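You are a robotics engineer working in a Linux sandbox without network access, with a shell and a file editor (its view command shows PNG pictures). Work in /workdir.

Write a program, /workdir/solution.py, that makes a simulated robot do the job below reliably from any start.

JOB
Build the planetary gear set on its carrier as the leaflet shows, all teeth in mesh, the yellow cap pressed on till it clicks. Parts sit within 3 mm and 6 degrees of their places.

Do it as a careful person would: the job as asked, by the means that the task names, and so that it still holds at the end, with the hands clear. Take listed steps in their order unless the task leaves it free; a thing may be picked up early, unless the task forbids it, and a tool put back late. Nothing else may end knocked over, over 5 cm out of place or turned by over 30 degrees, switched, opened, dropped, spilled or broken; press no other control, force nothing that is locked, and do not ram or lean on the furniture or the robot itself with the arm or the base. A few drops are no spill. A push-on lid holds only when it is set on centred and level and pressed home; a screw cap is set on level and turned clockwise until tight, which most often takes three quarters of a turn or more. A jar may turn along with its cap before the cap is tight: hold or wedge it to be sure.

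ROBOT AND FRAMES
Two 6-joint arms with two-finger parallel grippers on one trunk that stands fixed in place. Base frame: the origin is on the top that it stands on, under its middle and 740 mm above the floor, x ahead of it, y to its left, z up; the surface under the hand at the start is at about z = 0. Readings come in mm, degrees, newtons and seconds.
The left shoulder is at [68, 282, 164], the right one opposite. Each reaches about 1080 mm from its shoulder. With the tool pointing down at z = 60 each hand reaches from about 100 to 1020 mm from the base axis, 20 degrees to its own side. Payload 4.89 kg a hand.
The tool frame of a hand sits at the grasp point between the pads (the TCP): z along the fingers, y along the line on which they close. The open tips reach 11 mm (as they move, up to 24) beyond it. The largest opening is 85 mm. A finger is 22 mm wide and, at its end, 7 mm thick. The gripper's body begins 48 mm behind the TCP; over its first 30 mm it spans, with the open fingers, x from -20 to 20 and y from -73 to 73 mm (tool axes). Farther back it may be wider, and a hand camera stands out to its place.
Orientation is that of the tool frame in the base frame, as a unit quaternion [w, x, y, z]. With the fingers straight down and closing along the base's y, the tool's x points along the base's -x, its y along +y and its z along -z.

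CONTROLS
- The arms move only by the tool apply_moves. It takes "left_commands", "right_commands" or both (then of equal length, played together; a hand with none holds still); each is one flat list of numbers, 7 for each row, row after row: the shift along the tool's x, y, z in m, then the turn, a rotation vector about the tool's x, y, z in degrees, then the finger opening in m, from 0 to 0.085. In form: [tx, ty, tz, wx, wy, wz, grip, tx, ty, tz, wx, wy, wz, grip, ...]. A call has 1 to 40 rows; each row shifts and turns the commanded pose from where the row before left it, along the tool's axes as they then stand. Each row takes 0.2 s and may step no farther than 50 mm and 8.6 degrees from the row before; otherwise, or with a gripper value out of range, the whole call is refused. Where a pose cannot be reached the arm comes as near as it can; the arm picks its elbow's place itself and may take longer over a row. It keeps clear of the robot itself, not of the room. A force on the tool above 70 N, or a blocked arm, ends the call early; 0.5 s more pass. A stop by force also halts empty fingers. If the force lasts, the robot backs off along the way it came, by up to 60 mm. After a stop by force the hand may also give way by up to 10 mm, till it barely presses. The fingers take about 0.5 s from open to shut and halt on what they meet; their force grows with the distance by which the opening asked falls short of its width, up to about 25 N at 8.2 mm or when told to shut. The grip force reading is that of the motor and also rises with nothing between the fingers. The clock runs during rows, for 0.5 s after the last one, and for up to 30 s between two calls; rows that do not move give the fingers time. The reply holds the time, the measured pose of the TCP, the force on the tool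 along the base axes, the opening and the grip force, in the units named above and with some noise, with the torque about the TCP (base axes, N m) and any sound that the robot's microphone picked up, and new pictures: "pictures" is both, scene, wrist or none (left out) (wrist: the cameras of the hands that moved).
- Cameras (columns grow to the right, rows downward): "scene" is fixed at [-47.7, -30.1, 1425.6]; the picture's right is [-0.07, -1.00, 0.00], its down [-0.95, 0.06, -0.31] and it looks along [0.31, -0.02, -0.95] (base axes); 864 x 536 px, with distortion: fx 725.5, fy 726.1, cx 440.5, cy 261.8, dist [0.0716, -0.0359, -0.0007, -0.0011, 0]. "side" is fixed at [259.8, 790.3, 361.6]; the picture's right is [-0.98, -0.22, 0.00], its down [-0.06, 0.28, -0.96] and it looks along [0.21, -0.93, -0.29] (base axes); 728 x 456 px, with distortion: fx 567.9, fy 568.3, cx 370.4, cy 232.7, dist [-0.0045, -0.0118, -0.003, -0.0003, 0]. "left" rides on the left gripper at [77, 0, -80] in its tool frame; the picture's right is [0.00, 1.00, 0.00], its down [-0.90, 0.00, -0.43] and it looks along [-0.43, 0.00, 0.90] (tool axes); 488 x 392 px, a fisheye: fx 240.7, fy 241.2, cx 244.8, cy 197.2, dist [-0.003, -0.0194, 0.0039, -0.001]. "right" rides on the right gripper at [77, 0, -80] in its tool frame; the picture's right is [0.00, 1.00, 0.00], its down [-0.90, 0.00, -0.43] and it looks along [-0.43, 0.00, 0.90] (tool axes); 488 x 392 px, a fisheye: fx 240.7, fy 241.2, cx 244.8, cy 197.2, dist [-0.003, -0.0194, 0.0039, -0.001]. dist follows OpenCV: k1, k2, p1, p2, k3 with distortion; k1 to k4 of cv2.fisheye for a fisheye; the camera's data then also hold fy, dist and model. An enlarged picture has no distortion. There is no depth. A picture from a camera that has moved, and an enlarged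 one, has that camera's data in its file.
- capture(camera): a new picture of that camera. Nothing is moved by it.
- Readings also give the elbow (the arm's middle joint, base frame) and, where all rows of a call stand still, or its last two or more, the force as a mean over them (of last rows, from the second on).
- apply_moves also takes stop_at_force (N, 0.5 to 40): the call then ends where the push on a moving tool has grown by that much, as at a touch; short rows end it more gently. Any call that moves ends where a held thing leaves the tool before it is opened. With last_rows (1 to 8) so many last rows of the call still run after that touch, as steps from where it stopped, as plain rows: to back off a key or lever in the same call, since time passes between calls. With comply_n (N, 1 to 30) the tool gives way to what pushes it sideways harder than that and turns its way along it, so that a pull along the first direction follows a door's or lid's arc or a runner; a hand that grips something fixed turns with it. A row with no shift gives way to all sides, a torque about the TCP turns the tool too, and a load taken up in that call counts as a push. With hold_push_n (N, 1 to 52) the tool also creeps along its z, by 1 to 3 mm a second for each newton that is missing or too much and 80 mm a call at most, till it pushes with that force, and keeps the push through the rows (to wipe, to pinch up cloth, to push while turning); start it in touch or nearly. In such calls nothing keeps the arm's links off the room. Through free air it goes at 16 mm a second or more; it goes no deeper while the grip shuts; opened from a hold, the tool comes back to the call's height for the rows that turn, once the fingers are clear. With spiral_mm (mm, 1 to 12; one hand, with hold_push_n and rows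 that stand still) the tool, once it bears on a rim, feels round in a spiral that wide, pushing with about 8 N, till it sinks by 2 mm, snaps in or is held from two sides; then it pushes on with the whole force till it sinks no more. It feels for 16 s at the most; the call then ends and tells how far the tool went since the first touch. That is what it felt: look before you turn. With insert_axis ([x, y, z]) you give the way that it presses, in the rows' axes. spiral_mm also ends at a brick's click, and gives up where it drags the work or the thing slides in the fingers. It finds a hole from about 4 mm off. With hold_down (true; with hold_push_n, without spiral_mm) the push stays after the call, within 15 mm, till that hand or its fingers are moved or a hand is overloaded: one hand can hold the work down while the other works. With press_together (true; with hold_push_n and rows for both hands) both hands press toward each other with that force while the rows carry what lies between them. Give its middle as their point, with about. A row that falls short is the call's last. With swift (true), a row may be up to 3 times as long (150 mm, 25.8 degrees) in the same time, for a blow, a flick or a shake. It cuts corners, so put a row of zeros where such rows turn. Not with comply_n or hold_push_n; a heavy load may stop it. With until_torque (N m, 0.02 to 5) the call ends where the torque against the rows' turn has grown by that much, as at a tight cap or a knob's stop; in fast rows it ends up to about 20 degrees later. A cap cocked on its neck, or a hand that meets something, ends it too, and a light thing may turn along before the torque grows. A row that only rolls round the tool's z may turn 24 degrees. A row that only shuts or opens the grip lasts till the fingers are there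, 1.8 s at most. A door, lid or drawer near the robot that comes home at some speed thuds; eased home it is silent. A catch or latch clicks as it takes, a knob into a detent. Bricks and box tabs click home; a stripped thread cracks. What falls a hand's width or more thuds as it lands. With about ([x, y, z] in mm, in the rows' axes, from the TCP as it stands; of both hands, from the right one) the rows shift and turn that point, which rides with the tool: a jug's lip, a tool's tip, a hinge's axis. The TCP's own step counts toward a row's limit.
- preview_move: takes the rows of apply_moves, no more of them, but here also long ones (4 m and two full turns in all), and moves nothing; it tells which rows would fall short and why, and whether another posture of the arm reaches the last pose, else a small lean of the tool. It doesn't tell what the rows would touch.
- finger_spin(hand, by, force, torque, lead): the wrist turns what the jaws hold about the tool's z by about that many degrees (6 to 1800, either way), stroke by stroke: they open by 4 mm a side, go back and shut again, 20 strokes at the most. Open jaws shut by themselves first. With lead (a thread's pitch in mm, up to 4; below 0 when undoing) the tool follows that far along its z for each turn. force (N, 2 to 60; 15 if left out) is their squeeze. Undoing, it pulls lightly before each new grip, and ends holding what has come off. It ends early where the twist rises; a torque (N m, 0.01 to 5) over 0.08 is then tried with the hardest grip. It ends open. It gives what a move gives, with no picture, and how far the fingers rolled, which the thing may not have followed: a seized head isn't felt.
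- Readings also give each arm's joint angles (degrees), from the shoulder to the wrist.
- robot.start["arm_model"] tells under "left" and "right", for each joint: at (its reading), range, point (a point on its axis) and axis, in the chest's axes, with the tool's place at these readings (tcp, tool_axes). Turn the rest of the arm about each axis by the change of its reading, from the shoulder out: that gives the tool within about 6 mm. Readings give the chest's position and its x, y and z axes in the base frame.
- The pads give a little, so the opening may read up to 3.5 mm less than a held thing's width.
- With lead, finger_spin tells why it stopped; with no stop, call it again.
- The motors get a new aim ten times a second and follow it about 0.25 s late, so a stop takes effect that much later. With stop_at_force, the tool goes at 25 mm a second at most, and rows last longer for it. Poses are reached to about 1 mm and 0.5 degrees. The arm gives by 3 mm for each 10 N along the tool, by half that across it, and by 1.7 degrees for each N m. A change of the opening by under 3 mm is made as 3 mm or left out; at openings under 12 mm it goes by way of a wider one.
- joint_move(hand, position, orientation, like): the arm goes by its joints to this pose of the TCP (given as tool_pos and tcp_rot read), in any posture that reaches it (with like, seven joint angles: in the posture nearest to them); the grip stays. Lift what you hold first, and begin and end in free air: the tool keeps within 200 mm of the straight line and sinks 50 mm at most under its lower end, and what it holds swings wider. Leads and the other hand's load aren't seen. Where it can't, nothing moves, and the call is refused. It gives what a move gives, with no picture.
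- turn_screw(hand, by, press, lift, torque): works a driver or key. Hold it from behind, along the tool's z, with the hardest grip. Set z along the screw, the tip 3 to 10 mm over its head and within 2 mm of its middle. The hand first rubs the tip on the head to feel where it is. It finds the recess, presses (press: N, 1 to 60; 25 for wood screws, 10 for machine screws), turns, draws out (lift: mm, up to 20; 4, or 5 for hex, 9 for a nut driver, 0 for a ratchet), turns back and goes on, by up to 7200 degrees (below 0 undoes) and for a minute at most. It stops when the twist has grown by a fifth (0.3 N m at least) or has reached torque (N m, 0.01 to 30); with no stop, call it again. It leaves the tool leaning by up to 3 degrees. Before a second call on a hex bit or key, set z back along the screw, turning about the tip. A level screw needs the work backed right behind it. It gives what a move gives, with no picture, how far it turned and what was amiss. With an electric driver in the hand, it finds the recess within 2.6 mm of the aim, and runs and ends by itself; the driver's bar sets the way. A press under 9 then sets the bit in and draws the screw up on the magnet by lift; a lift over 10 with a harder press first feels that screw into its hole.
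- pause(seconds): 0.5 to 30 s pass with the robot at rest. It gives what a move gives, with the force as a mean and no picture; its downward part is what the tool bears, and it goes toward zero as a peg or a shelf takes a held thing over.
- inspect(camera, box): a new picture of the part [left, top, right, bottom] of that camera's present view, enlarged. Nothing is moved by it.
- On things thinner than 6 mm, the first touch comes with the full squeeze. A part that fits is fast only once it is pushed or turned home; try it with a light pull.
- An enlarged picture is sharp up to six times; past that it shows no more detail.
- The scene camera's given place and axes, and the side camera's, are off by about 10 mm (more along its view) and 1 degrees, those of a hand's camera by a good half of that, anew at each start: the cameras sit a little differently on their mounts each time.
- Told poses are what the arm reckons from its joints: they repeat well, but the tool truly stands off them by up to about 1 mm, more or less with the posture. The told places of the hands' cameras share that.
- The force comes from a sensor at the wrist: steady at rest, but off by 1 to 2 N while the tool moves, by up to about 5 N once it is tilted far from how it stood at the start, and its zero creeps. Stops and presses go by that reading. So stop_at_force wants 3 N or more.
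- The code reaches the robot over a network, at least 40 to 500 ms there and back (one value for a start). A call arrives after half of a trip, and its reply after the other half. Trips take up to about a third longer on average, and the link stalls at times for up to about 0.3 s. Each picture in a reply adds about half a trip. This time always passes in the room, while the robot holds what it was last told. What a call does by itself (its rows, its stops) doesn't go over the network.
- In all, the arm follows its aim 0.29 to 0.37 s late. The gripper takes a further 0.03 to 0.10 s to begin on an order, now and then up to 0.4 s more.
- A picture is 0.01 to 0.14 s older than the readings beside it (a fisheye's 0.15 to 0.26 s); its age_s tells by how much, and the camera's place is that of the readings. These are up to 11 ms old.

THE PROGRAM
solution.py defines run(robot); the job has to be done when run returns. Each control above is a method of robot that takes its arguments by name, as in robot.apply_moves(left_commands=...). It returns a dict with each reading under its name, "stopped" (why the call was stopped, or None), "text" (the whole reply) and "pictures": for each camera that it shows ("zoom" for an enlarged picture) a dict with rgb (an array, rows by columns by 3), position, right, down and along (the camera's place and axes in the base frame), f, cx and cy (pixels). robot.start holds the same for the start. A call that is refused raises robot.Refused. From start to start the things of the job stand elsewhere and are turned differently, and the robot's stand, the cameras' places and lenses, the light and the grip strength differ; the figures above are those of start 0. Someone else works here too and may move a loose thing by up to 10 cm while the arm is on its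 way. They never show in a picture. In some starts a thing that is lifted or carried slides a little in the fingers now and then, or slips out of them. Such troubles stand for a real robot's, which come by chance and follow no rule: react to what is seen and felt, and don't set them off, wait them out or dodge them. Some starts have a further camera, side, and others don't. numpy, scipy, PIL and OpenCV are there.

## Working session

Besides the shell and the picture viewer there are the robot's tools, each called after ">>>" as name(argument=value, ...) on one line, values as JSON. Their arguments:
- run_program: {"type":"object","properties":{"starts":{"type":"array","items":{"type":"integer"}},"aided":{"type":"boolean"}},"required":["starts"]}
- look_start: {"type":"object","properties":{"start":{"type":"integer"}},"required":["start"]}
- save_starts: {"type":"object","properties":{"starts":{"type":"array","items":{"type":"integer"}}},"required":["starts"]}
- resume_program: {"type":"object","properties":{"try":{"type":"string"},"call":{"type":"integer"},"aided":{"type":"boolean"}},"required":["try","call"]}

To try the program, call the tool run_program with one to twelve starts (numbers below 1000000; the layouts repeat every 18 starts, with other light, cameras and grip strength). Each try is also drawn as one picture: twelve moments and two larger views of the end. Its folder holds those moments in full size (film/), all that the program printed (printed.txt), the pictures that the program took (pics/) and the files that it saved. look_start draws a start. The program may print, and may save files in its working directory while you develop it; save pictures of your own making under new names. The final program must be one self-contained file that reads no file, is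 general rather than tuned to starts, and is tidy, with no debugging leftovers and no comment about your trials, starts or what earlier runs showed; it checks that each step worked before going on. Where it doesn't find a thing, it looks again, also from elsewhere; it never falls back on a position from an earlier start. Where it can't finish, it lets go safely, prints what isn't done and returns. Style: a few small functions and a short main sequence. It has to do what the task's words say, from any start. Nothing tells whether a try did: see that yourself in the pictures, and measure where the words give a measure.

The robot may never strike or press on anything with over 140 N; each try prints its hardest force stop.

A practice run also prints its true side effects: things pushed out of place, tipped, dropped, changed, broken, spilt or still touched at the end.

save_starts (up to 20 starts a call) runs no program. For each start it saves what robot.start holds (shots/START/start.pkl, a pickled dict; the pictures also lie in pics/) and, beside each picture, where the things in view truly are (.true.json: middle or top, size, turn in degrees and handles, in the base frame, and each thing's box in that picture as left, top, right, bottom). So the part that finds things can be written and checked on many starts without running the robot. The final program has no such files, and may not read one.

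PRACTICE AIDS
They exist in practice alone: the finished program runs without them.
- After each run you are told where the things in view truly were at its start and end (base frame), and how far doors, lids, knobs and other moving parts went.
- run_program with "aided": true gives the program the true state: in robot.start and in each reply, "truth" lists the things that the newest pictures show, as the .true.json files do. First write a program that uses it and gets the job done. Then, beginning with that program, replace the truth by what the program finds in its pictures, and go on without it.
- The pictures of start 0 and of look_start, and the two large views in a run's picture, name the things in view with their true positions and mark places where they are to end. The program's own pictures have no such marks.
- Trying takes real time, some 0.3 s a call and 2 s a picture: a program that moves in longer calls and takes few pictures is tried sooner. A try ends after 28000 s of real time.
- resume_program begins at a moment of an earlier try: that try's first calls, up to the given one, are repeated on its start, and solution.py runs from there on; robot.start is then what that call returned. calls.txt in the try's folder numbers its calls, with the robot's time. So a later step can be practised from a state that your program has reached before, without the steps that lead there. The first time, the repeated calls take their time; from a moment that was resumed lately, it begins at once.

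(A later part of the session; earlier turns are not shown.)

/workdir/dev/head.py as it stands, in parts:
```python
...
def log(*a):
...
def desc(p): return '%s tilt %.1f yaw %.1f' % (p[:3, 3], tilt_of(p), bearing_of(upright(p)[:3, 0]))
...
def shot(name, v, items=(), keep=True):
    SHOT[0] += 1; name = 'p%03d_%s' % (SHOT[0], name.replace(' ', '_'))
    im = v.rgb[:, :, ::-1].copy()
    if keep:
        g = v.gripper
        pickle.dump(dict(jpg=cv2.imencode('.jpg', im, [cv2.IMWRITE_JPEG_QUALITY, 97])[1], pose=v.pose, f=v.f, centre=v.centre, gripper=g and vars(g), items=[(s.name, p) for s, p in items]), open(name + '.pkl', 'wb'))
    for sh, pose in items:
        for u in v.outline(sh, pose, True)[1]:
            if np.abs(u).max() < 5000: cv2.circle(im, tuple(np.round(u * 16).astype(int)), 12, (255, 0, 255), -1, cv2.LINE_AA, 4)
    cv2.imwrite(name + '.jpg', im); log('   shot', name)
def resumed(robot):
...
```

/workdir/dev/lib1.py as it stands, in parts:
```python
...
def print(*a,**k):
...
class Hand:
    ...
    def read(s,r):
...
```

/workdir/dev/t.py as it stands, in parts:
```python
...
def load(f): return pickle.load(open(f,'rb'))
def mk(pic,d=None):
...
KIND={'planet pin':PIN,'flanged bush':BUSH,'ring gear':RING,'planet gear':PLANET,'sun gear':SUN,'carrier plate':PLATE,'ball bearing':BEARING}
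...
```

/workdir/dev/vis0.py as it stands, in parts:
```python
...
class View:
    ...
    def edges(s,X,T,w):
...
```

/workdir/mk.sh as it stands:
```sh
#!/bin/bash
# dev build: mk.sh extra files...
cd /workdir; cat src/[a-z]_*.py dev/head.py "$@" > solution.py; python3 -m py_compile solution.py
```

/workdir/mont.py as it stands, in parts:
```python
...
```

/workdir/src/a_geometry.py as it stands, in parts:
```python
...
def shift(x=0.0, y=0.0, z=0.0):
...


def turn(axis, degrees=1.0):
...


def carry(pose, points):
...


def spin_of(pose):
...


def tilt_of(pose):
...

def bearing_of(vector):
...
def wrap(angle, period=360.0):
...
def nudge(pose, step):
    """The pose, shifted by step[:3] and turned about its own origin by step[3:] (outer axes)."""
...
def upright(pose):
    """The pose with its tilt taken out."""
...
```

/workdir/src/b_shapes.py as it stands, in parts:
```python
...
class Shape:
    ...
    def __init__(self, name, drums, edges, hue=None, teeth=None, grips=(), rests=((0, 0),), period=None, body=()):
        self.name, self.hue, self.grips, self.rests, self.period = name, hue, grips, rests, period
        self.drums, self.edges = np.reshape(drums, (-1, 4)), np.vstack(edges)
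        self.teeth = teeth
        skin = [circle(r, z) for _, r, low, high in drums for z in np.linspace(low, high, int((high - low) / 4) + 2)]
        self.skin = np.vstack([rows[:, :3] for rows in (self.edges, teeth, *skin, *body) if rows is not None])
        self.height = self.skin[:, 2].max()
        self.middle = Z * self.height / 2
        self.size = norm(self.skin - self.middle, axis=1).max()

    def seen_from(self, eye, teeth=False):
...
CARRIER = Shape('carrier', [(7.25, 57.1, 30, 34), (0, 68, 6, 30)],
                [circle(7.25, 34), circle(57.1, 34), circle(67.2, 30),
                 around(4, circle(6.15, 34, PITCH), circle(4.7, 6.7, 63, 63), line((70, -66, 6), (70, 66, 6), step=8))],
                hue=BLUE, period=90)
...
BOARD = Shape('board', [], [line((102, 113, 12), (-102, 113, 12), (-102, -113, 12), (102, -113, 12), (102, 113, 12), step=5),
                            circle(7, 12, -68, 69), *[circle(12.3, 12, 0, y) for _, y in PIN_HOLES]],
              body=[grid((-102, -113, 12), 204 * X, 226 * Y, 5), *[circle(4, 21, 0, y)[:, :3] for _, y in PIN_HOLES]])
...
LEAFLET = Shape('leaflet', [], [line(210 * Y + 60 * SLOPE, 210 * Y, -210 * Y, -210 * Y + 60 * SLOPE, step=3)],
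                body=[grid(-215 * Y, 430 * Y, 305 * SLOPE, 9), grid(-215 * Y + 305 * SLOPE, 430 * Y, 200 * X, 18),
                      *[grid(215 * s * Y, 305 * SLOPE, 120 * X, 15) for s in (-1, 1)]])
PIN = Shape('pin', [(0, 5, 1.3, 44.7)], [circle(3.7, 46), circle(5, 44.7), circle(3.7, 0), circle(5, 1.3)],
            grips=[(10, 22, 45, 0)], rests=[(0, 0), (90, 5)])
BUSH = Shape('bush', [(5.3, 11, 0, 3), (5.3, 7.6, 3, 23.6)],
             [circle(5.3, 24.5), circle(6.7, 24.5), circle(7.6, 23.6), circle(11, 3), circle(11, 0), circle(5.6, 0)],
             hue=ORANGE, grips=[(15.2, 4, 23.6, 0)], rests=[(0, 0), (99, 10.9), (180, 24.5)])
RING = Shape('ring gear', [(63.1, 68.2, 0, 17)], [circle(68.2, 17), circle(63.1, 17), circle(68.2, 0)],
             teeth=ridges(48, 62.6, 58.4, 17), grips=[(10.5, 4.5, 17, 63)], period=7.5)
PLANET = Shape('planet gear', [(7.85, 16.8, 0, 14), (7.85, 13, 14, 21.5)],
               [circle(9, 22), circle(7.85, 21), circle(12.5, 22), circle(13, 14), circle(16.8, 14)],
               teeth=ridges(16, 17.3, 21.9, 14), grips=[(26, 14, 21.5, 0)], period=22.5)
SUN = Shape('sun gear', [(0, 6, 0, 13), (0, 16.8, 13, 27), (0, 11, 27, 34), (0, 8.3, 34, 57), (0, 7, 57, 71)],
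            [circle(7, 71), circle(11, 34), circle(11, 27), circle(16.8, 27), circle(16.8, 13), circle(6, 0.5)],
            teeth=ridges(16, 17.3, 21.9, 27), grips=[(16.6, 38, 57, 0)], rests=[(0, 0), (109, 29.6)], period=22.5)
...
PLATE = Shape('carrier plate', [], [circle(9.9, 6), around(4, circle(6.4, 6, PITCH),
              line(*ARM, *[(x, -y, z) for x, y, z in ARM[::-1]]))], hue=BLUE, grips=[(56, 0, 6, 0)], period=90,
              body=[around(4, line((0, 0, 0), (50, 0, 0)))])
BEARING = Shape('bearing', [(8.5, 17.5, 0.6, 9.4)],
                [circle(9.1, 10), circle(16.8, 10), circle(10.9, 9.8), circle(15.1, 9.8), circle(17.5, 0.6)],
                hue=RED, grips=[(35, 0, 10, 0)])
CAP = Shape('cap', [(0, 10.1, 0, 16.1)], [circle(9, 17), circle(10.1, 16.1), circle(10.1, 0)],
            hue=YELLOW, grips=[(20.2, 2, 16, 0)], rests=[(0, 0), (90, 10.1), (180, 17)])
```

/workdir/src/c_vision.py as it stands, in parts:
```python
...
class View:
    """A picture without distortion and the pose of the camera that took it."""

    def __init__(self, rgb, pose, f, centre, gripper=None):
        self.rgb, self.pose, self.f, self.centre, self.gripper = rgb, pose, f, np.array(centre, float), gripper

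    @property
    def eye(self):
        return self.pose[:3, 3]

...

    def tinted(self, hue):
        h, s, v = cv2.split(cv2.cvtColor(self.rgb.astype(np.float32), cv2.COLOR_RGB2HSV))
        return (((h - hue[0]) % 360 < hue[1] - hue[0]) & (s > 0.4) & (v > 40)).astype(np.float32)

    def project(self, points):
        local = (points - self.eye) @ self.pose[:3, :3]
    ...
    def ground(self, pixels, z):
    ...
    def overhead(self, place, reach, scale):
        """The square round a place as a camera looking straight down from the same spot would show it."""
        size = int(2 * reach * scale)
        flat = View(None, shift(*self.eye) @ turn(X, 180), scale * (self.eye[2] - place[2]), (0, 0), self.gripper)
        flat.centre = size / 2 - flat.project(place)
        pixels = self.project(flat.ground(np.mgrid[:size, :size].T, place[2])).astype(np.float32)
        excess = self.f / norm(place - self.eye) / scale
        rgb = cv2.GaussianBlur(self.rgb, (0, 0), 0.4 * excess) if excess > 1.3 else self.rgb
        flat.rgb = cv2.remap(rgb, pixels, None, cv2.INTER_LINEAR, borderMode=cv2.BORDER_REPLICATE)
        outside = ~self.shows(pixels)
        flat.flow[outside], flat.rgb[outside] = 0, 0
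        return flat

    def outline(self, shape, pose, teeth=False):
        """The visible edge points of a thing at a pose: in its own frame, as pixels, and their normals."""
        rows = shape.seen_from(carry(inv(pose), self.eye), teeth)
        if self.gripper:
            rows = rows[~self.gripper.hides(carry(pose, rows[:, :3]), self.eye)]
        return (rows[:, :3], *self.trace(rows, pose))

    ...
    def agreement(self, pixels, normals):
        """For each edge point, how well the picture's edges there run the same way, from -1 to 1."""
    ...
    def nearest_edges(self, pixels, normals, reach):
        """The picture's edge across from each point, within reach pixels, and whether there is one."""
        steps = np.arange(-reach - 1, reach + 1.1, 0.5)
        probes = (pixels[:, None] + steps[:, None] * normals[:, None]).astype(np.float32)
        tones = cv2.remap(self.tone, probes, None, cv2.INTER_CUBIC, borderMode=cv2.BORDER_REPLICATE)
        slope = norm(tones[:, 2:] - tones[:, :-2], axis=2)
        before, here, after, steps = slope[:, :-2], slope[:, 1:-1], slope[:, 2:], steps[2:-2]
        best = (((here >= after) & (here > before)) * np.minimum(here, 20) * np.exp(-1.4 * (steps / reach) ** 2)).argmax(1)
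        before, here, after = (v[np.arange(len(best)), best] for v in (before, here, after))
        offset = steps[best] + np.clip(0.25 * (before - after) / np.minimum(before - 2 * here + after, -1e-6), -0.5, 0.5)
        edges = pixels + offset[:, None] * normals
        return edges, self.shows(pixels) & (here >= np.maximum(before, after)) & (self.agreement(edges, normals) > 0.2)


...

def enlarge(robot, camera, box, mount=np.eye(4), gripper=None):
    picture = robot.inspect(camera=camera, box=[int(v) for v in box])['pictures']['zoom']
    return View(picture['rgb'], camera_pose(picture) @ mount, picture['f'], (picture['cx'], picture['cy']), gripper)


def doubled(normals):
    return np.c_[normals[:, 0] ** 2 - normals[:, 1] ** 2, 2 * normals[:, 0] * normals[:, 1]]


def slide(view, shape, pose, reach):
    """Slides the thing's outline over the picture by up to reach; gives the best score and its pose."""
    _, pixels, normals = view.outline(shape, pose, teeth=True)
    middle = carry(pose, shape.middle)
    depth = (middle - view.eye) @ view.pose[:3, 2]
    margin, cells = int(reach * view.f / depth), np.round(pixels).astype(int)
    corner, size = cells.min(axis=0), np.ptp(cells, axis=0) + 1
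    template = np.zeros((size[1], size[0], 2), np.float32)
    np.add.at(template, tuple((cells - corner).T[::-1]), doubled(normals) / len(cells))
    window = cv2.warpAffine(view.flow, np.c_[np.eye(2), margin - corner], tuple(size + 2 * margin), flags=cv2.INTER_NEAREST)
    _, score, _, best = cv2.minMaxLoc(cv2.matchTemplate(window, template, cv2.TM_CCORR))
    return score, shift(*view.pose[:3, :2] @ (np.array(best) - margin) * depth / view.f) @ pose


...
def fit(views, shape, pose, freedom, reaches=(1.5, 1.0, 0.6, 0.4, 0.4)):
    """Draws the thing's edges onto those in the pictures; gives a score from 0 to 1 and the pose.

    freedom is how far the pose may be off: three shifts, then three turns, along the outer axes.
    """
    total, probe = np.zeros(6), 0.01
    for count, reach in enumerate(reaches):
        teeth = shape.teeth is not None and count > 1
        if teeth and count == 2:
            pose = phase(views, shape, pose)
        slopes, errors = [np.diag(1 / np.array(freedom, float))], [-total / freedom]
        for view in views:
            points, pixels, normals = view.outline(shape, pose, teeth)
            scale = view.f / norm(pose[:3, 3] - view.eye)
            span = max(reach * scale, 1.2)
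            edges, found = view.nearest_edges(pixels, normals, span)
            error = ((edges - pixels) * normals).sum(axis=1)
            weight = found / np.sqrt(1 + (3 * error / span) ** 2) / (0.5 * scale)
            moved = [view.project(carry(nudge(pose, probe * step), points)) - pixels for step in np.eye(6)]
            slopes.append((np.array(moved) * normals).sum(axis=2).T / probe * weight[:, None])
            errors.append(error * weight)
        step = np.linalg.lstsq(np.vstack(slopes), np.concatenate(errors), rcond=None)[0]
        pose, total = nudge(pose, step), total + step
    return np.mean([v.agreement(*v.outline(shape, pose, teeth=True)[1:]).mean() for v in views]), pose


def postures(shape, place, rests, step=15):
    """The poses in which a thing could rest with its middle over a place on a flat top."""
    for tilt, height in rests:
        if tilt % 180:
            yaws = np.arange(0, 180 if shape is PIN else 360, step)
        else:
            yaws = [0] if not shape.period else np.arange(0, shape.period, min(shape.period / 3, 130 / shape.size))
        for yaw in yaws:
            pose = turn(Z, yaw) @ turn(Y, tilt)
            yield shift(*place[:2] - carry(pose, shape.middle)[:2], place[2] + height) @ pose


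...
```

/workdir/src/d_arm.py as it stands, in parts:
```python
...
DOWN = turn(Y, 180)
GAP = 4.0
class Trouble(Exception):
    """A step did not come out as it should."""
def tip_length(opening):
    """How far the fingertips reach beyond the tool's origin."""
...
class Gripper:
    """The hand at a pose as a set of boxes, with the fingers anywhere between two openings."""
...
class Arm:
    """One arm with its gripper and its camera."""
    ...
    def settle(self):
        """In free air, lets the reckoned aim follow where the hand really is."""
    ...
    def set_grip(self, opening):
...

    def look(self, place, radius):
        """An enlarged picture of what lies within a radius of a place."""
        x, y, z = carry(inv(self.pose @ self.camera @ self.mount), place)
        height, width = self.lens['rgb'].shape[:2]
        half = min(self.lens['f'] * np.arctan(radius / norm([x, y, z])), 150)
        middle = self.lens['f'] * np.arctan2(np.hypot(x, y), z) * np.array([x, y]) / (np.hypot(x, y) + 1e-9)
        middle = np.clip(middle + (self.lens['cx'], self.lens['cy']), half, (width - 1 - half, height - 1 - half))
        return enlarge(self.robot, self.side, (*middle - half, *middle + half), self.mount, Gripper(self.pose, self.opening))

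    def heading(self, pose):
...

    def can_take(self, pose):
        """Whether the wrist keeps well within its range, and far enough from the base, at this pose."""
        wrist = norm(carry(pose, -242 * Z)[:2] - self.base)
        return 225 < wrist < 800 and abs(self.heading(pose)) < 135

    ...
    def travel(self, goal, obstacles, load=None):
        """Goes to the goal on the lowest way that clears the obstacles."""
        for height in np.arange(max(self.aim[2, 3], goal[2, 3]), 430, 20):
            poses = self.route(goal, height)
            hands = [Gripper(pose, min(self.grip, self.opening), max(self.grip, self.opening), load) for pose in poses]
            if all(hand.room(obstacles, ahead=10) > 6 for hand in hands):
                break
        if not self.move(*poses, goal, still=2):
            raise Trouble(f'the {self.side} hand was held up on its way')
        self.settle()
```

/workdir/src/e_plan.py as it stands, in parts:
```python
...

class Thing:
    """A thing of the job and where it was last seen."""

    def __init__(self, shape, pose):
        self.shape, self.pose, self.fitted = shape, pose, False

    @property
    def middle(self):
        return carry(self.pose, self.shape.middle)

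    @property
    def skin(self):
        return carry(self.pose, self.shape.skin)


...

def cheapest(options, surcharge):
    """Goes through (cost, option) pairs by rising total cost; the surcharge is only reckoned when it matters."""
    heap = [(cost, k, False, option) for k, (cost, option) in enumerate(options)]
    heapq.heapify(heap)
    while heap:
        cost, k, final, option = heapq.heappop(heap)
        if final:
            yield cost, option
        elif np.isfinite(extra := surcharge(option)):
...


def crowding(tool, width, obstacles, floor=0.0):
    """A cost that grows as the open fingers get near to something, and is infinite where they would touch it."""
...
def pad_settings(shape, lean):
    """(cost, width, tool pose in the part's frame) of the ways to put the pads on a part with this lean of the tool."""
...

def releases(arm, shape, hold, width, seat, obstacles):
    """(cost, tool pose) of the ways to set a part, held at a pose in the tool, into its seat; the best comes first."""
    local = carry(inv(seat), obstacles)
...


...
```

```bash
cd /workdir; python3 - <<'E'
s=open('src/c_vision.py').read()
s=s[:s.index('def postures(')]
s+='''def postures(shape, place, rests):
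    """The poses in which a thing could rest with its middle over a place on a flat top."""
    for tilt, height in rests:
        if shape in (BOARD, LEAFLET):
            yaws = np.arange(-20, 21, 1.25)
        elif tilt % 180:
            yaws = np.arange(0, 180 if shape is PIN else 360, 12)
        else:
            yaws = np.arange(0, shape.period, min(shape.period / 3, 4)) if shape.period else [0]
        for yaw in yaws:
            pose = turn(Z, yaw) @ turn(Y, tilt)
            yield shift(*place[:2] - carry(pose, shape.middle)[:2], place[2] + height) @ pose


def tint(view, shape, pose):
    """How much of the thing's colour there is where it would show, from 0 to 1."""
    if not shape.hue:
        return 1.0
    pixels = np.maximum(view.project(carry(pose, shape.skin[::5])), 0).astype(int)
    (left, top), (right, bottom) = pixels.min(axis=0), pixels.max(axis=0)
    patch = view.rgb[top:bottom + 1, left:right + 1]
    return min(1.0, tinted(patch, shape.hue).mean() / 0.1) if patch.size else 0.0


def spots(flat, shape):
    """The pixels of an overhead picture round which its colour or its edges hint at this kind of thing."""
    if shape.size > 60:
        return np.array(list(itertools.product((0.3, 0.7), repeat=2))) * len(flat.rgb)
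    cue = tinted(flat.rgb, shape.hue) if shape.hue else norm(flat.flow, axis=2) * (1 - tinted(flat.rgb, (0, 360)))
    width = 0.45 * min(shape.size, 50 if shape.hue else 22) * flat.f / flat.eye[2]
    cue = cv2.GaussianBlur(cue, (0, 0), width)
    peaks = (cue == cv2.dilate(cue, np.ones((int(2 * width), int(2 * width))))) & (cue > 0.08)
    return np.argwhere(peaks)[:, ::-1]


def guess(flat, shape, poses, reach):
    """The best of some poses, each slid over an overhead picture: its score and where it came to lie."""
    _, pose = max((slide(flat, shape, pose, reach) for pose in poses), key=lambda found: found[0])
    score, pose = slide(flat, shape, pose, 5 + reach / 10)
    return score * tint(flat, shape, pose), pose


def sightings(view, shape, rests, levels):
    """(score, shape, pose) of all that resembles a thing in a picture; levels(place) tells what it could rest on."""
    corners = view.ground(np.array([(0, 0), (0, 1), (1, 0), (1, 1)]) * view.rgb.shape[1::-1], 0)
    reach = min(np.ptp(corners, axis=0).max() / 2, 330)
    flat = view.overhead((corners.min(axis=0) + corners.max(axis=0)) / 2, reach, np.clip(50 / shape.size, 0.35, 1.4))
    for pixel in spots(flat, shape):
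        for level in levels(flat.ground(pixel, shape.height / 2)):
            place = flat.ground(pixel, level + shape.height / 2) - Z * shape.height / 2
            score, pose = guess(flat, shape, postures(shape, place, rests), reach / 2 if shape.size > 60 else 20)
            yield score, shape, pose


'''
s=s.replace('''    def tinted(self, hue):
        h, s, v = cv2.split(cv2.cvtColor(self.rgb.astype(np.float32), cv2.COLOR_RGB2HSV))
        return (((h - hue[0]) % 360 < hue[1] - hue[0]) & (s > 0.4) & (v > 40)).astype(np.float32)

''','')
s=s.replace('''def doubled(normals):''','''def tinted(rgb, hue):
    h, s, v = cv2.split(cv2.cvtColor(rgb.astype(np.float32), cv2.COLOR_RGB2HSV))
    return (((h - hue[0]) % 360 < hue[1] - hue[0]) & (s > 0.4) & (v > 40)).astype(np.float32)


def doubled(normals):''')
open('src/c_vision.py','w').write(s)
s=open('src/b_shapes.py').read()
s=s.replace('''        self.height = self.skin[:, 2].max()
        self.middle = Z * self.height / 2
        self.size = norm(self.skin - self.middle, axis=1).max()
''','''        self.height = max(self.edges[:, 2].max(), self.drums[:, 3].max(initial=0))
        self.middle = Z * self.height / 2
        self.size = norm((self.skin if drums else self.edges[:, :3]) - self.middle, axis=1).max()
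''')
open('src/b_shapes.py','w').write(s)
E
cat > dev/t3.py <<'E'
exec(open('/workdir/dev/t.py').read())
import collections
S=collections.defaultdict(lambda:([],[]));out=[]
for f in sorted(glob.glob('/workdir/runs/00[89]_start*/survey.pkl'))[int(sys.argv[1]):int(sys.argv[2])]:
    d=load(f);T=d['truth'];pins=sorted([t['centre'] for t in T if t['name']=='planet pin'],key=lambda c:c[1])
    car=np.array([pins[0][0]-43,pins[0][1]-184]);t0=time.time();V=[mk(z) for z in d['HZ']];msg=''
    lev=lambda p:[12 if abs(p[0]-car[0]+19)<102 and abs(p[1]-car[1]-265)<113 else 0]
    for sh in (CARRIER,BOARD,LEAFLET):
        c=sorted([x for v in V for x in sightings(v,sh,sh.rests,lambda p:[0])],key=lambda x:-x[0]);b=c[0]
        o=[x[0] for x in c if norm(x[2][:2,3]-b[2][:2,3])>40][0]
        msg+=' | %s %.2f/%.2f %s %.0f'%(sh.name,b[0],o,(b[2][:2,3]-car).round(),bearing_of(b[2][:3,0]))
    t1=time.time()
    for sh in (RING,PLATE,PLANET,SUN,BUSH,BEARING,CAP):
        c=sorted([x+(k,) for k,v in enumerate(V) for x in sightings(v,sh,sh.rests[:1],lev)],key=lambda x:-x[0])
        c=[(x[0],carry(x[2],sh.middle),x[3]) for x in c]
        tr=[t for t in T if KIND[t['name']] is sh] if sh is not CAP else [dict(centre=c[0][1],tilt=0)]
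        for t in tr:
            m=[x for x in c if norm(x[1][:2]-t['centre'][:2])<20]
            S[sh.name][0].append((round(m[0][0],2) if m else 0,f[-14:-11],np.round(t['centre'][:2]).tolist(),t['tilt']))
        for x in c:
            if min([norm(x[1][:2]-t['centre'][:2]) for t in T+tr])>35: S[sh.name][1].append((round(x[0],2),f[-14:-11],x[2],x[1][:2].round().tolist()))
    print(f[-14:-11],'%.1f %.1f'%(t1-t0,time.time()-t1),msg,flush=True)
for k,(a,b) in sorted(S.items()):
    print(k,'median',np.median([x[0] for x in a]),'\n   worst true',sorted(a)[:5],'\n   best false',sorted(b)[::-1][:5])
E
python3 dev/t3.py 0 13 | sed 's/np.float64//g'
```

```text
108 8.6 13.3  | carrier 0.30/0.15 [6. 1.] 4 | board 0.81/0.38 [-14. 268.] 0 | leaflet 0.86/0.67 [221.  34.] -4
109 9.3 13.1  | carrier 0.54/0.21 [ 1. -1.] 0 | board 0.72/0.38 [-20. 263.] 0 | leaflet 0.88/0.68 [212.  15.] -1
110 8.8 12.9  | carrier 0.61/0.20 [-2. -1.] 0 | board 0.64/0.30 [-13. 273.] 0 | leaflet 0.85/0.66 [226. 136.] 2
111 8.7 12.4  | carrier 0.50/0.20 [-3. -5.] 0 | board 0.78/0.38 [-23. 261.] 0 | leaflet 0.77/0.69 [223. 109.] -2
112 8.8 13.1  | carrier 0.42/0.19 [  6. -10.] 0 | board 0.57/0.28 [-19. 261.] 0 | leaflet 0.79/0.58 [232.  42.] 0
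113 9.2 12.8  | carrier 0.63/0.21 [-3. -2.] 0 | board 0.53/0.27 [-28. 259.] 0 | leaflet 0.81/0.65 [209. -14.] -7
114 8.1 12.7  | carrier 0.56/0.20 [11. -2.] 0 | board 0.61/0.31 [ -8. 263.] 0 | leaflet 0.77/0.67 [230. -15.] -2
115 9.1 22.0  | carrier 0.57/0.20 [6. 1.] 0 | board 0.57/0.22 [-25. 257.] -1 | leaflet 0.84/0.52 [190. -18.] 2
117 8.3 11.9  | carrier 0.47/0.21 [-15.   4.] 88 | board 0.77/0.25 [-38. 270.] 0 | leaflet 0.73/0.64 [209. 114.] 2
119 8.4 20.3  | carrier 0.42/0.21 [-4.  1.] 0 | board 0.62/0.31 [-23. 267.] 0 | leaflet 0.82/0.73 [235.  28.] 0
121 8.2 12.0  | carrier 0.62/0.20 [-1. -4.] 0 | board 0.58/0.28 [-26. 265.] 1 | leaflet 0.90/0.58 [214.  57.] 0
123 8.9 12.2  | carrier 0.58/0.21 [-5.  3.] 0 | board 0.58/0.35 [-16. 265.] 0 | leaflet 0.81/0.66 [212. -48.] 2
124 9.3 12.4  | carrier 0.51/0.23 [ -0. -10.] 0 | board 0.57/0.29 [-20. 254.] 0 | leaflet 0.89/0.66 [216. 129.] 4
bearing median 0.9 
   worst true [(0.79, '124', [250.0, 264.0], 25), (0.81, '114', [583.0, 285.0], 0), (0.84, '123', [533.0, 70.0], 0), (0.85, '117', [348.0, 245.0], 31), (0.89, '112', [549.0, -14.0], 0)] 
   best false [(np.float32(0.09), '119', 1, [644.0, 39.0]), (np.float32(0.07), '119', 1, [620.0, -123.0]), (np.float32(0.06), '123', 4, [642.0, -154.0]), (np.float32(0.02), '115', 4, [545.0, -185.0])]
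bush median 0.83 
   worst true [(0.26, '110', [333.0, 408.0], 99), (0.37, '123', [489.0, 371.0], 99), (0.67, '115', [162.0, 312.0], 0), (0.74, '114', [500.0, 386.0], 0), (0.74, '115', [181.0, 267.0], 0)] 
   best false [(0.63, '110', 0, [300.0, 433.0]), (0.62, '115', 0, [395.0, 343.0]), (0.61, '123', 0, [369.0, 395.0]), (0.6, '110', 3, [301.0, 434.0]), (0.59, '114', 2, [238.0, 75.0])]
cap median 0.88 
   worst true [(0.86, '113', [247.0, -105.0], 0), (0.87, '108', [173.0, -115.0], 0), (0.87, '112', [209.0, 175.0], 0), (0.87, '117', [517.0, 412.0], 0), (0.88, '111', [262.0, -15.0], 0)] 
   best false [(0.9, '114', 2, [239.0, 76.0]), (0.89, '114', 1, [244.0, 77.0]), (0.88, '114', 6, [230.0, 78.0]), (0.85, '119', 6, [192.0, -132.0]), (0.83, '119', 7, [189.0, -131.0])]
carrier plate median 0.81 
   worst true [(0.59, '124', [470.0, -190.0], 0), (0.74, '119', [421.0, -190.0], 0), (0.77, '111', [472.0, -92.0], 0), (0.78, '117', [470.0, -90.0], 0), (0.79, '114', [476.0, -190.0], 0)] 
   best false [(0.17, '110', 4, [626.0, -572.0]), (0.17, '109', 5, [437.0, -17.0]), (0.16, '117', 4, [639.0, -471.0]), (0.16, '117', 3, [340.0, 136.0]), (0.16, '117', 1, [333.0, 140.0])]
planet gear median 0.7 
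   worst true [(0.56, '119', [9.0, -221.0], 0), (0.57, '110', [614.0, -241.0], 0), (0.58, '108', [501.0, -105.0], 0), (0.6, '114', [554.0, -27.0], 0), (0.61, '112', [140.0, -216.0], 0)] 
   best false [(0.28, '117', 0, [514.0, 413.0]), (0.27, '108', 4, [458.0, -323.0]), (0.26, '110', 0, [303.0, 432.0]), (0.26, '109', 1, [423.0, -57.0]), (0.25, '114', 6, [231.0, 75.0])]
ring gear median 0.35 
   worst true [(0, '108', [366.0, -514.0], 2), (0.24, '112', [231.0, -369.0], 0), (0.3, '119', [290.0, -404.0], 2), (0.31, '121', [409.0, -434.0], 2), (0.32, '109', [382.0, -374.0], 2)] 
   best false [(0.27, '108', 5, [388.0, -90.0]), (0.27, '108', 5, [388.0, -91.0]), (0.26, '112', 5, [392.0, -5.0]), (0.25, '114', 1, [397.0, -8.0]), (0.23, '121', 5, [385.0, 2.0])]
sun gear median 0.56 
   worst true [(0, '112', [552.0, 296.0], 109), (0.42, '114', [209.0, 308.0], 0), (0.45, '108', [193.0, 148.0], 0), (0.47, '111', [521.0, 507.0], 0), (0.51, '117', [326.0, 493.0], 0)] 
   best false [(0.2, '114', 4, [452.0, -346.0]), (0.19, '123', 0, [370.0, 396.0]), (0.19, '119', 4, [419.0, -241.0]), (0.19, '112', 6, [-12.0, -30.0]), (0.19, '111', 5, [435.0, -89.0])]
```

```bash
cd /workdir; cat > src/b_shapes.py <<'E'
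# ---------------------------------------------------------------- models of the things

SIGHT_STEPS = np.geomspace(0.7, 90, 22)
ORANGE, YELLOW, RED, BLUE = (15, 58), (44, 68), (-22, 14), (200, 235)


def circle(r, z, x=0.0, y=0.0):
    """Edge points of a circle, as rows of place and direction."""
    a = np.linspace(0, 2 * np.pi, int(np.clip(3 * r, 20, 96)), endpoint=False)
    return np.c_[x + r * np.cos(a), y + r * np.sin(a), z + 0 * a, -np.sin(a), np.cos(a), 0 * a]


def line(*corners, step=2.5):
    """Edge points along straight lines from corner to corner."""
    rows = []
    for a, b in zip(np.array(corners[:-1], float), np.array(corners[1:], float)):
        count = max(1, round(norm(b - a) / step))
        points = a + np.outer(np.arange(count) + 0.5, (b - a) / count)
        rows.append(np.hstack([points, 0 * points + (b - a) / norm(b - a)]))
    return np.vstack(rows)


def around(count, *edges):
    """The edges, repeated evenly round the z axis."""
    rows = np.vstack(edges)
    turns = [turn(Z, 360 * k / count) for k in range(count)]
    return np.vstack([np.c_[carry(t, rows[:, :3]), carry(t, rows[:, 3:])] for t in turns])


def ridges(count, root, tip, z):
    """Both edges of the ridge on each tooth of a gear; one tooth lies on x."""
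    return around(count, *[line((root, 0.6 * s, z), (tip, 0.25 * s, z), step=1.3) for s in (-1, 1)])


def grid(corner, one, other, step):
    """Points all over the parallelogram that two sides span from a corner."""
    a, b = (np.linspace(0, 1, int(norm(side) / step) + 2) for side in (one, other))
    return (corner + a[:, None, None] * one + b[:, None] * other).reshape(-1, 3)


class Shape:
    """A thing in its own frame, with z along its axis and the origin in its foot.

    drums: (bore radius, outer radius, from z, to z) of the round bodies that it consists of
    edges: what a camera sees of it, besides the drums' outlines and the ridges on its teeth
    body: further points of its surface
    hue, paint: the range of its colour, and points at which that shows
    grips: (width, from z, to z, distance from the axis) of the stretches by which it may be taken
    rests: (tilt, height of the origin) of the ways in which it can lie on a flat top
    period: the turn about its axis after which it looks the same, None for a round thing
    """

    def __init__(self, name, drums, edges, teeth=None, body=(), hue=None, paint=None, grips=(), rests=(), period=None):
        self.name, self.drums, self.edges, self.teeth = name, drums, np.vstack(edges), teeth
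        self.hue, self.paint, self.grips, self.rests, self.period = hue, paint, grips, [(0, 0), *rests], period
        walls = [circle(r, z) for _, r, low, high in drums for z in np.linspace(low, high, int((high - low) / 4) + 2)]
        self.skin = np.vstack([rows[:, :3] for rows in (self.edges, teeth, *walls, *body) if rows is not None])
        self.height = self.edges[:, 2].max()
        self.middle = Z * self.height / 2
        self.size = norm((self.skin if drums else self.edges[:, :3]) - self.middle, axis=1).max()

    def seen_from(self, eye, teeth):
        """The edge points that an eye at this place in the thing's frame can see."""
        rows = [self.edges] + ([self.teeth] if teeth and self.teeth is not None else [])
        for _, r, low, high in self.drums:
            if norm(eye[:2]) > max(2 * r, abs(eye[2]) / 4) and high - low > 4:
                for side in (-1, 1):
                    a = np.arctan2(eye[1], eye[0]) + side * np.arccos(r / norm(eye[:2]))
                    rows.append(line(*[(r * np.cos(a), r * np.sin(a), z) for z in (low, high)]))
        rows = np.vstack(rows)
        return rows[~self.hides(rows[:, :3], eye)]

    def hides(self, points, eye):
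        """Which of the points lie behind the thing's body."""
        rays = (eye - points) / norm(eye - points, axis=1, keepdims=True)
        x, y, z = points.T[:, None] + rays.T[:, None] * SIGHT_STEPS[:, None]
        r, hidden = np.sqrt(x * x + y * y), np.zeros(z.shape, bool)
        for bore, outer, low, high in self.drums:
            hidden |= (r > 1.02 * bore) & (r < outer - 0.15) & (z > low + 0.1) & (z < high - 0.1)
        return hidden.any(axis=0)


PITCH = 40
PIN_HOLES = [(62, y) for y in (-81, -27, 27, 81)]
SLOPE = np.array([0.53, 0, 0.85])
HALF_ARM = [(17.5, 15, 6), (44, 12.6, 6), (49.5, 10, 6), (52, 4.5, 6)]

CARRIER = Shape('carrier', [(7.25, 57.1, 30, 34), (0, 68, 6, 30)],
                [circle(7.25, 34), circle(57.1, 34), circle(67.2, 30),
                 around(4, circle(6.15, 34, PITCH), circle(4.7, 6.7, 63, 63), line((70, -66, 6), (70, 66, 6), step=8))],
                body=[grid((-70, -70, 6), 140 * X, 140 * Y, 6), *[circle(r, 34) for r in range(12, 57, 6)]],
                hue=BLUE, paint=around(4, line((54, 66, 6), (66, 54, 6))), period=90)
BOARD = Shape('board', [],
              [line((102, 113, 12), (-102, 113, 12), (-102, -113, 12), (102, -113, 12), (102, 113, 12), step=5),
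               circle(7, 12, -68, 69), *[circle(12.3, 12, 0, y) for _, y in PIN_HOLES]],
              body=[grid((-102, -113, 12), 204 * X, 226 * Y, 4), *[circle(4, 21, 0, y) for _, y in PIN_HOLES]])
LEAFLET = Shape('leaflet', [], [line(210 * Y + 60 * SLOPE, 210 * Y, -210 * Y, -210 * Y + 60 * SLOPE, step=3)],
                body=[grid(-215 * Y, 430 * Y, 305 * SLOPE, 9), grid(-215 * Y + 305 * SLOPE, 430 * Y, 100 * X, 18),
                      *[grid(215 * s * Y, 305 * SLOPE, 120 * X, 15) for s in (-1, 1)]])
PIN = Shape('pin', [(0, 5, 1.3, 44.7)], [circle(3.7, 46), circle(5, 44.7), circle(3.7, 0), circle(5, 1.3)],
            grips=[(10, 22, 45, 0)], rests=[(90, 5)])
BUSH = Shape('bush', [(5.3, 11, 0, 3), (5.3, 7.6, 3, 23.6)],
             [circle(5.3, 24.5), circle(6.7, 24.5), circle(7.6, 23.6), circle(11, 3), circle(11, 0), circle(5.6, 0)],
             hue=ORANGE, paint=np.vstack([circle(9.3, 1.5), circle(6.5, 22)]),
             grips=[(15.2, 4, 23.6, 0)], rests=[(99, 10.9), (180, 24.5)])
RING = Shape('ring gear', [(63.1, 68.2, 0, 17)], [circle(68.2, 17), circle(63.1, 17), circle(68.2, 0)],
             teeth=ridges(48, 62.6, 58.4, 17), body=[circle(58, 8)], grips=[(10.5, 4.5, 17, 63)], period=7.5)
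PLANET = Shape('planet gear', [(7.85, 16.8, 0, 14), (7.85, 13, 14, 21)],
               [circle(9, 22), circle(7.85, 21), circle(12.5, 22), circle(13, 14), circle(16.8, 14),
                circle(16.8, 0), circle(9, 0)], teeth=ridges(16, 17.3, 21.9, 14), body=[circle(22, 2), circle(22, 8)],
               grips=[(26, 14, 21.5, 0)], rests=[(180, 22), (90, 22)], period=22.5)
SUN = Shape('sun gear', [(0, 6, 0, 13), (0, 16.8, 13, 27), (0, 11, 27, 34), (0, 8.3, 34, 57), (0, 7, 57, 71)],
            [circle(7, 71), circle(11, 34), circle(11, 27), circle(16.8, 27), circle(16.8, 13), circle(6, 0.5)],
            teeth=ridges(16, 17.3, 21.9, 27), body=[circle(22, 15), circle(22, 21)],
            grips=[(16.6, 38, 57, 0)], rests=[(109, 29.6)], period=22.5)
PLATE = Shape('carrier plate', [],
              [circle(9.9, 6), around(4, circle(6.4, 6, PITCH), line(*HALF_ARM, *[(x, -y, z) for x, y, z in HALF_ARM[::-1]]))],
              body=[around(4, line((0, 0, 0), (50, 0, 0)))], hue=BLUE, paint=around(4, line((13, 0, 6), (31, 0, 6))),
              grips=[(56, 0, 6, 0)], period=90)
BEARING = Shape('bearing', [(8.5, 17.5, 0.6, 9.4)],
                [circle(9.1, 10), circle(16.8, 10), circle(10.9, 9.8), circle(15.1, 9.8), circle(17.5, 0.6)],
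                hue=RED, paint=circle(13, 9.8), grips=[(35, 0, 10, 0)])
CAP = Shape('cap', [(0, 10.1, 0, 16.1)], [circle(9, 17), circle(10.1, 16.1), circle(10.1, 0)],
            hue=YELLOW, paint=circle(2.5, 15), grips=[(20.2, 2, 16, 0)], rests=[(90, 10.1), (180, 17)])

# The leaflet's steps: the part, its place on the carrier, and how high over that it first meets the others.
ON_PINS = [(PITCH, 0), (0, PITCH), (-PITCH, 0), (0, -PITCH)]
STEPS = [*[(PIN, shift(x, y, 23), 11) for x, y in ON_PINS], *[(BUSH, shift(x, y, 34), 35) for x, y in ON_PINS],
         (RING, shift(z=30), 8), *[(PLANET, shift(x, y, 37), 32) for x, y in ON_PINS], (SUN, shift(z=24), 14),
         (PLATE, shift(z=59), 37), (BEARING, shift(z=65), 31), (CAP, shift(z=81), 15)]


class Thing:
    """A thing of the job and where it was last seen."""

    def __init__(self, shape, pose):
        self.shape, self.pose = shape, pose

    @property
    def middle(self):
        return carry(self.pose, self.shape.middle)

    @property
    def skin(self):
        return carry(self.pose, self.shape.skin)

    def hides(self, points, eye):
        return self.shape.hides(carry(inv(self.pose), points), carry(inv(self.pose), eye))


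E
python3 - <<'E'
s=open('src/c_vision.py').read()
s=s.replace("""    def __init__(self, rgb, pose, f, centre, gripper=None):
        self.rgb, self.pose, self.f, self.centre, self.gripper = rgb, pose, f, np.array(centre, float), gripper
""","""    def __init__(self, rgb, pose, f, centre, screens=()):
        self.rgb, self.pose, self.f, self.centre, self.screens = rgb, pose, f, np.array(centre, float), screens
""").replace("(0, 0), self.gripper)","(0, 0), self.screens)")
s=s.replace('''"""A picture without distortion and the pose of the camera that took it."""''','''"""A picture without distortion, the pose of the camera that took it, and what may screen things in it."""''')
s=s.replace("""        if self.gripper:
            rows = rows[~self.gripper.hides(carry(pose, rows[:, :3]), self.eye)]
""","""        for screen in self.screens:
            hidden = screen.hides(carry(pose, rows[:, :3]), self.eye)
            rows = rows[~hidden] if (~hidden).sum() > 20 else rows
""")
s=s.replace("mount=np.eye(4), gripper=None):","mount, screens):").replace("picture['cy']), gripper)","picture['cy']), screens)")
s=s.replace("""    _, pixels, normals = view.outline(shape, pose, teeth=True)
    middle = carry(pose, shape.middle)
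    depth = (middle - view.eye) @ view.pose[:3, 2]
""","""    depth = (carry(pose, shape.middle) - view.eye) @ view.pose[:3, 2]
    _, pixels, normals = view.outline(shape, pose, teeth=view.f > depth)
""")
a=s.index("    pixels = np.maximum(view.project(carry(pose, shape.skin[::5]))");b=s.index("def spots(")
s=s[:a]+"""    pixels = view.project(carry(pose, shape.paint[:, :3])).astype(np.float32)
    return min(1.0, 2 * tinted(cv2.remap(view.rgb, pixels[None], None, cv2.INTER_LINEAR), shape.hue).mean())


"""+s[b:]
s=s.replace("""    return np.mean([v.agreement(*v.outline(shape, pose, teeth=True)[1:]).mean() for v in views]), pose
""","""    return np.mean([v.agreement(*v.outline(shape, pose, teeth=True)[1:]).mean() * tint(v, shape, pose) for v in views]), pose
""")
s=s.replace('''def guess(flat, shape, poses, reach):
    """The best of some poses, each slid over an overhead picture: its score and where it came to lie."""
    _, pose = max((slide(flat, shape, pose, reach) for pose in poses), key=lambda found: found[0])''','''def best(results):
    return max(results, key=lambda result: result[0])


def guess(flat, shape, poses, reach):
    """The best of some poses, each slid over an overhead picture: its score and where it came to lie."""
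    _, pose = best(slide(flat, shape, pose, reach) for pose in poses)''')
s=s.replace("    _, score, _, best = cv2.minMaxLoc(","    _, score, _, peak = cv2.minMaxLoc(").replace("(np.array(best) - margin)","(np.array(peak) - margin)")
s=s.replace("        best = (((here","        peak = (((here").replace("np.arange(len(best)), best]","np.arange(len(peak)), peak]").replace("steps[best]","steps[peak]")
s+='''def refind(views, shape, pose, reach, freedom):
    """Score and pose of a thing that lies as thought, but up to reach aside and at any turn about its axis."""
    flat = views[0].overhead(carry(pose, shape.middle), shape.size + reach + 10, np.clip(70 / shape.size, 1.1, 2))
    yaws = np.arange(-0.5, 0.5, min(1 / 3, 3 / shape.period)) * shape.period if shape.period else [0]
    _, pose = guess(flat, shape, [pose @ turn(Z, yaw) for yaw in yaws], reach)
    return fit(views, shape, pose, freedom, (3, 2, 1.5, 1, 0.6, 0.4, 0.4) if shape.size > 60 else (1.5, 1, 0.6, 0.4, 0.4))


def crossing(eyes, points):
    """The place nearest to the lines from each eye through its point, and how far it is from them."""
    rays = [(point - eye) / norm(point - eye) for eye, point in zip(eyes, points)]
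    across = [np.eye(3) - np.outer(ray, ray) for ray in rays]
    place = np.linalg.solve(sum(across) + 1e-6 * np.eye(3), sum(a @ p for a, p in zip(across, points)) + 1e-6 * points[0])
    return place, max(norm(a @ (place - p)) for a, p in zip(across, points))


def any_way(views, shape, place, levels):
    """Score and pose of a thing that lies or leans in any way near a place, from two pictures."""
    flats = [view.overhead(place, shape.size + 45, np.clip(60 / shape.size, 0.8, 1.6)) for view in views]

    def triangulate(pose, reach):
        scores, poses = zip(*[slide(flat, shape, pose, reach) for flat in flats])
        middle, miss = crossing([view.eye for view in views], [carry(p, shape.middle) for p in poses])
        pose = shift(*np.clip(middle - carry(pose, shape.middle), -40, 40)) @ pose
        return np.mean(scores) * tint(flats[0], shape, pose) - 0.03 * miss, pose

    found = []
    for tilt in np.arange(0, 181 if shape in (BUSH, PLANET, SUN, CAP) else 91 if shape in (PIN, BEARING) else 37, 12):
        for yaw in np.linspace(0, 360, int(30 * np.sin(np.radians(tilt))) + 1, endpoint=False):
            for roll in range(0, 90, 8) if shape is PLATE else (0,):
                pose = turn(Z, yaw) @ turn(Y, tilt) @ turn(Z, roll) @ shift(*-shape.middle)
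                lowest = carry(pose, shape.skin)[:, 2].min()
                found += [triangulate(shift(*place[:2], level - lowest) @ pose, 30) for level in levels]
    found = [triangulate(pose, 6) for _, pose in heapq.nlargest(30, found, key=lambda f: f[0])]
    return best(fit(views, shape, pose, (5, 5, 5, 10, 10, 10), (3, 2, 1.5, 1, 0.6, 0.4, 0.4))
                for _, pose in heapq.nlargest(8, found, key=lambda f: f[0]))


'''
open('src/c_vision.py','w').write(s)
s=open('src/d_arm.py').read()
s=s.replace("def look(self, place, radius):","def look(self, place, radius, screens=()):").replace("self.mount, Gripper(self.pose, self.opening))","self.mount,\n                       [Gripper(self.pose, self.opening), *screens])")
s=s.replace("if all(hand.room(obstacles, ahead=10) > 6 for hand in hands):","if all(hand.room(obstacles, ahead=10) > 6 and hand.lowest() > 15 for hand in hands):")
s=s.replace('''    def can_take(self, pose):''','''    def viewpoint(self, pose, place, distance, aside=0.0):
        """The tool pose, turned like this one, at which the camera has a place this far ahead along the tool."""
        pose = shift(*place - pose[:3, 3]) @ pose
        return pose @ shift(*aside * X - self.camera[:3, 3] - distance * Z)

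    def can_take(self, pose):''')
open('src/d_arm.py','w').write(s)
s=open('src/e_plan.py').read()
s=s[:s.index('class Thing')]+s[s.index('def cheapest'):s.index('def releases')]
s+='''def releases(arm, hold, width, targets, obstacles):
    """(cost, tool pose) of the ways to set a part, held at a pose in the tool, to one of its targets; the best first."""
    local = carry(inv(targets[0]), obstacles)
    obstacles = obstacles[(norm(local[:, :2], axis=1) > width / 2 + 1) & (norm(local, axis=1) < 400)]
    tools = [tool for tool in targets @ inv(hold) if tilt_of(tool) > 120 and arm.can_take(tool)]
    options = [((arm.heading(tool) / 90) ** 2 + (180 - tilt_of(tool)) / 16, tool) for tool in tools]
    return cheapest(options, lambda tool: crowding(tool, width, obstacles))


def grasps(arms, part, targets, obstacles):
    """(arm, width, tool pose) of the ways to take a part so that it can go to one of its targets; the best first."""
    shape, floor = part.shape, part.skin[:, 2].min()
    sides = {PLATE: np.arange(45, 360, 90), RING: np.arange(0, 360, 15)}.get(shape)
    leans = range(-72, 73, 8) if sides is None else (0,)
    settings = {lean: list(pad_settings(shape, lean)) for lean in leans}
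    options = []
    for pose in [part.pose] + [part.pose @ shift(z=shape.height) @ turn(X, 180)] * (shape is PIN):
        for side, lean in itertools.product(np.arange(0, 360, 10) + bearing_of(pose[2, :2]) if sides is None else sides, leans):
            turned = pose @ turn(Z, side)
            slant = tilt_of(turned @ turn(Y, lean))
            for arm in arms if slant < 60 and settings[lean] else ():
                rough = turned @ settings[lean][0][2]
                if arm.can_take(rough):
                    cost = abs(lean) / 16 + slant / 16 + (arm.heading(rough) / 90) ** 2 + norm(pose[:2, 3] - arm.base) / 100
                    options += [(cost + extra, (arm, width, turned @ tool, pose, (arm, lean, k)))
                                for k, (extra, width, tool) in enumerate(settings[lean])]
    near, at_target = obstacles[norm(obstacles[:, :2] - part.pose[:2, 3], axis=1) < 400], {}

    def surcharge(option):
        arm, width, tool, pose, setting = option
        cost = crowding(tool, width, near, floor) if at_target.get(setting) != np.inf else np.inf
        if np.isfinite(cost) and setting not in at_target:
            at_target[setting] = next(releases(arm, inv(tool) @ pose, width, targets, obstacles), (np.inf,))[0]
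        return cost + at_target.get(setting, 0)

    return (option[:4] for _, option in cheapest(options, surcharge))


'''
open('src/e_plan.py','w').write(s)
E
cat > src/f_cell.py <<'E'
# ---------------------------------------------------------------- keeping track of the work place

COUNTS = {shape: sum(step[0] is shape for step in STEPS) for shape, _, _ in STEPS}
FLAT, FREE = (5, 5, 1, 1, 1, 10), (5, 5, 4, 4, 4, 10)
SURE, LIKELY = 0.55, 0.4


class Cell:
    """Both arms, and all that is known about the things in front of them."""

    def __init__(self, robot):
        self.arms = [Arm(robot, side) for side in ('left', 'right')]
        self.fixtures, self.loose, self.fitted = {}, [], {}
        self.bumps, self.decoys = [np.zeros((1, 3))], []

    def things(self, but=None):
        return [t for t in (*self.fixtures.values(), *self.loose, *self.fitted.values()) if t is not but]

    def obstacles(self, but=None):
        return np.vstack(self.bumps + [thing.skin for thing in self.things(but)])

    def levels(self, place, but=None):
        """The heights at which something could rest at a place."""
        tops = {0}
        for thing in self.things(but):
            skin = thing.skin
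            near = skin[norm(skin[:, :2] - place[:2], axis=1) < 8, 2]
            if len(near) and thing not in self.loose and thing.shape not in (PIN, BUSH, LEAFLET):
                tops.add(12 if thing.shape is BOARD else round(near.max()))
        return sorted(tops)[-3:] if max(tops) != 12 else [12]

    def go(self, arm, goal, part=None, hold=None):
        """Moves one hand to a pose, with the other out of its way; a held part rides at its hold."""
        for other in self.arms:
            if other is not arm and norm(other.aim - other.rest) > 10:
                other.travel(other.rest, self.obstacles())
        arm.travel(goal, self.obstacles(part), None if part is None else carry(hold, part.shape.skin))

    def look(self, arm, part, radius):
        return arm.look(part.middle, radius, [t for t in self.things(part) if norm(t.middle - part.middle) < 90])

    def overlook(self, place, distance, radius, arms=None):
        """A picture of the surroundings of a place from high above, by whichever hand gets there."""
        for lean in (0, 15, 30, 45):
            for arm in sorted(arms or self.arms, key=lambda arm: norm(arm.base - place[:2])):
                pose = arm.viewpoint(arm.facing(place, 0) @ turn(Y, lean), place, distance, aside=0.15 * distance)
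                if arm.can_take(pose) and Gripper(pose, 85).room(self.obstacles(), ahead=15) > 10:
                    arm.grip = 85.0
                    try:
                        self.go(arm, pose)
                    except Trouble:
                        continue
                    return arm, arm.look(place, radius)
        raise Trouble(f'no hand can look at {place[:2].round()}')

    def sweep(self, spread=0):
        """Pictures of the whole bench, each with the arm that took it."""
        places = [(470 + spread, 440 + spread), (460 + spread, 130 - spread), (150 - spread, 110 + spread), (180, 380 + spread)]
        return [self.overlook(np.array([x, np.copysign(y, arm.base[1]), 0.0]), 420, 200, [arm])
                for arm in self.arms for x, y in places]

    def is_taken(self, shape, pose):
        """Whether a part at this pose would lie off the bench, in the leaflet or in another part."""
        middle = carry(pose, shape.middle)
        x, y, _ = carry(inv(self.fixtures[LEAFLET].pose), middle)
        others = [t for t in (*self.loose, *self.fitted.values()) if (t.shape is RING) == (shape is RING)]
        return (x > 0 and abs(y) < 240 or middle[0] < -60 or abs(middle[1]) > 680
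                or shape is RING and norm(middle[:2] - self.fixtures[CARRIER].pose[:2, 3]) < 15 and middle[2] < 30
                or any(norm((t.middle - middle) * (1, 1, 0.5)) < 0.6 * max(t.shape.size, shape.size) + 3 for t in others)
                or any(s is shape and norm(place[:2] - middle[:2]) < 12 for s, place in self.decoys))

    def missing(self, shape):
        return COUNTS[shape] - sum(thing.shape is shape for thing in self.things())

    def adopt(self, views, shapes, least, upright_only=False):
        """Adds the missing parts of these kinds that the pictures show, the surest first."""
        found = [sighting for view in views for shape in shapes if self.missing(shape)
                 for sighting in sightings(view, shape, shape.rests[:1] if upright_only else shape.rests, self.levels)]
        for score, shape, pose in sorted(found, key=lambda sighting: -sighting[0]):
            if score > least and self.missing(shape) and not self.is_taken(shape, pose):
                log('adopt', shape.name, '%.2f' % score, desc(pose))  #dev
                self.loose.append(Thing(shape, pose))

    def search(self, shape, near):
        """Looks for a part of this kind: round a place, then all over the bench, then from elsewhere."""
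        looks = [lambda: [self.overlook(near * (1, 1, 0), 300, 150)]] * (near is not None)
        for look in looks + [self.sweep, lambda: self.sweep(70)]:
            count, views = len(self.loose), [view for _, view in look()]
            for v in views: shot('search', v)  #dev
            self.adopt(views, [shape], 0.3)
            if len(self.loose) > count:
                return
        raise Trouble(f'found no {shape.name}')

    def free_spot(self, near):
        """A place on the bare bench, with room all round it, that is easy to reach."""
        obstacles = self.obstacles()[::3, :2]
        spots = grid((230, -330, 0), 300 * X, 660 * Y, 20)
        room = np.array([norm(obstacles - spot[:2], axis=1).min() for spot in spots])
        reach = np.min([norm(spots[:, :2] - arm.base, axis=1) for arm in self.arms], axis=0)
        return spots[np.argmax(np.minimum(room, 100) - 0.1 * norm(spots - near, axis=1) - np.maximum(0, 330 - reach))]


def calibrate(cell, arm):
    """Finds how the hand's camera sits on its mount, and where the carrier is for this arm, from six sides."""
    carrier, views, seen = cell.fixtures[CARRIER].pose, [], []
    middle = carry(carrier, CARRIER.middle)
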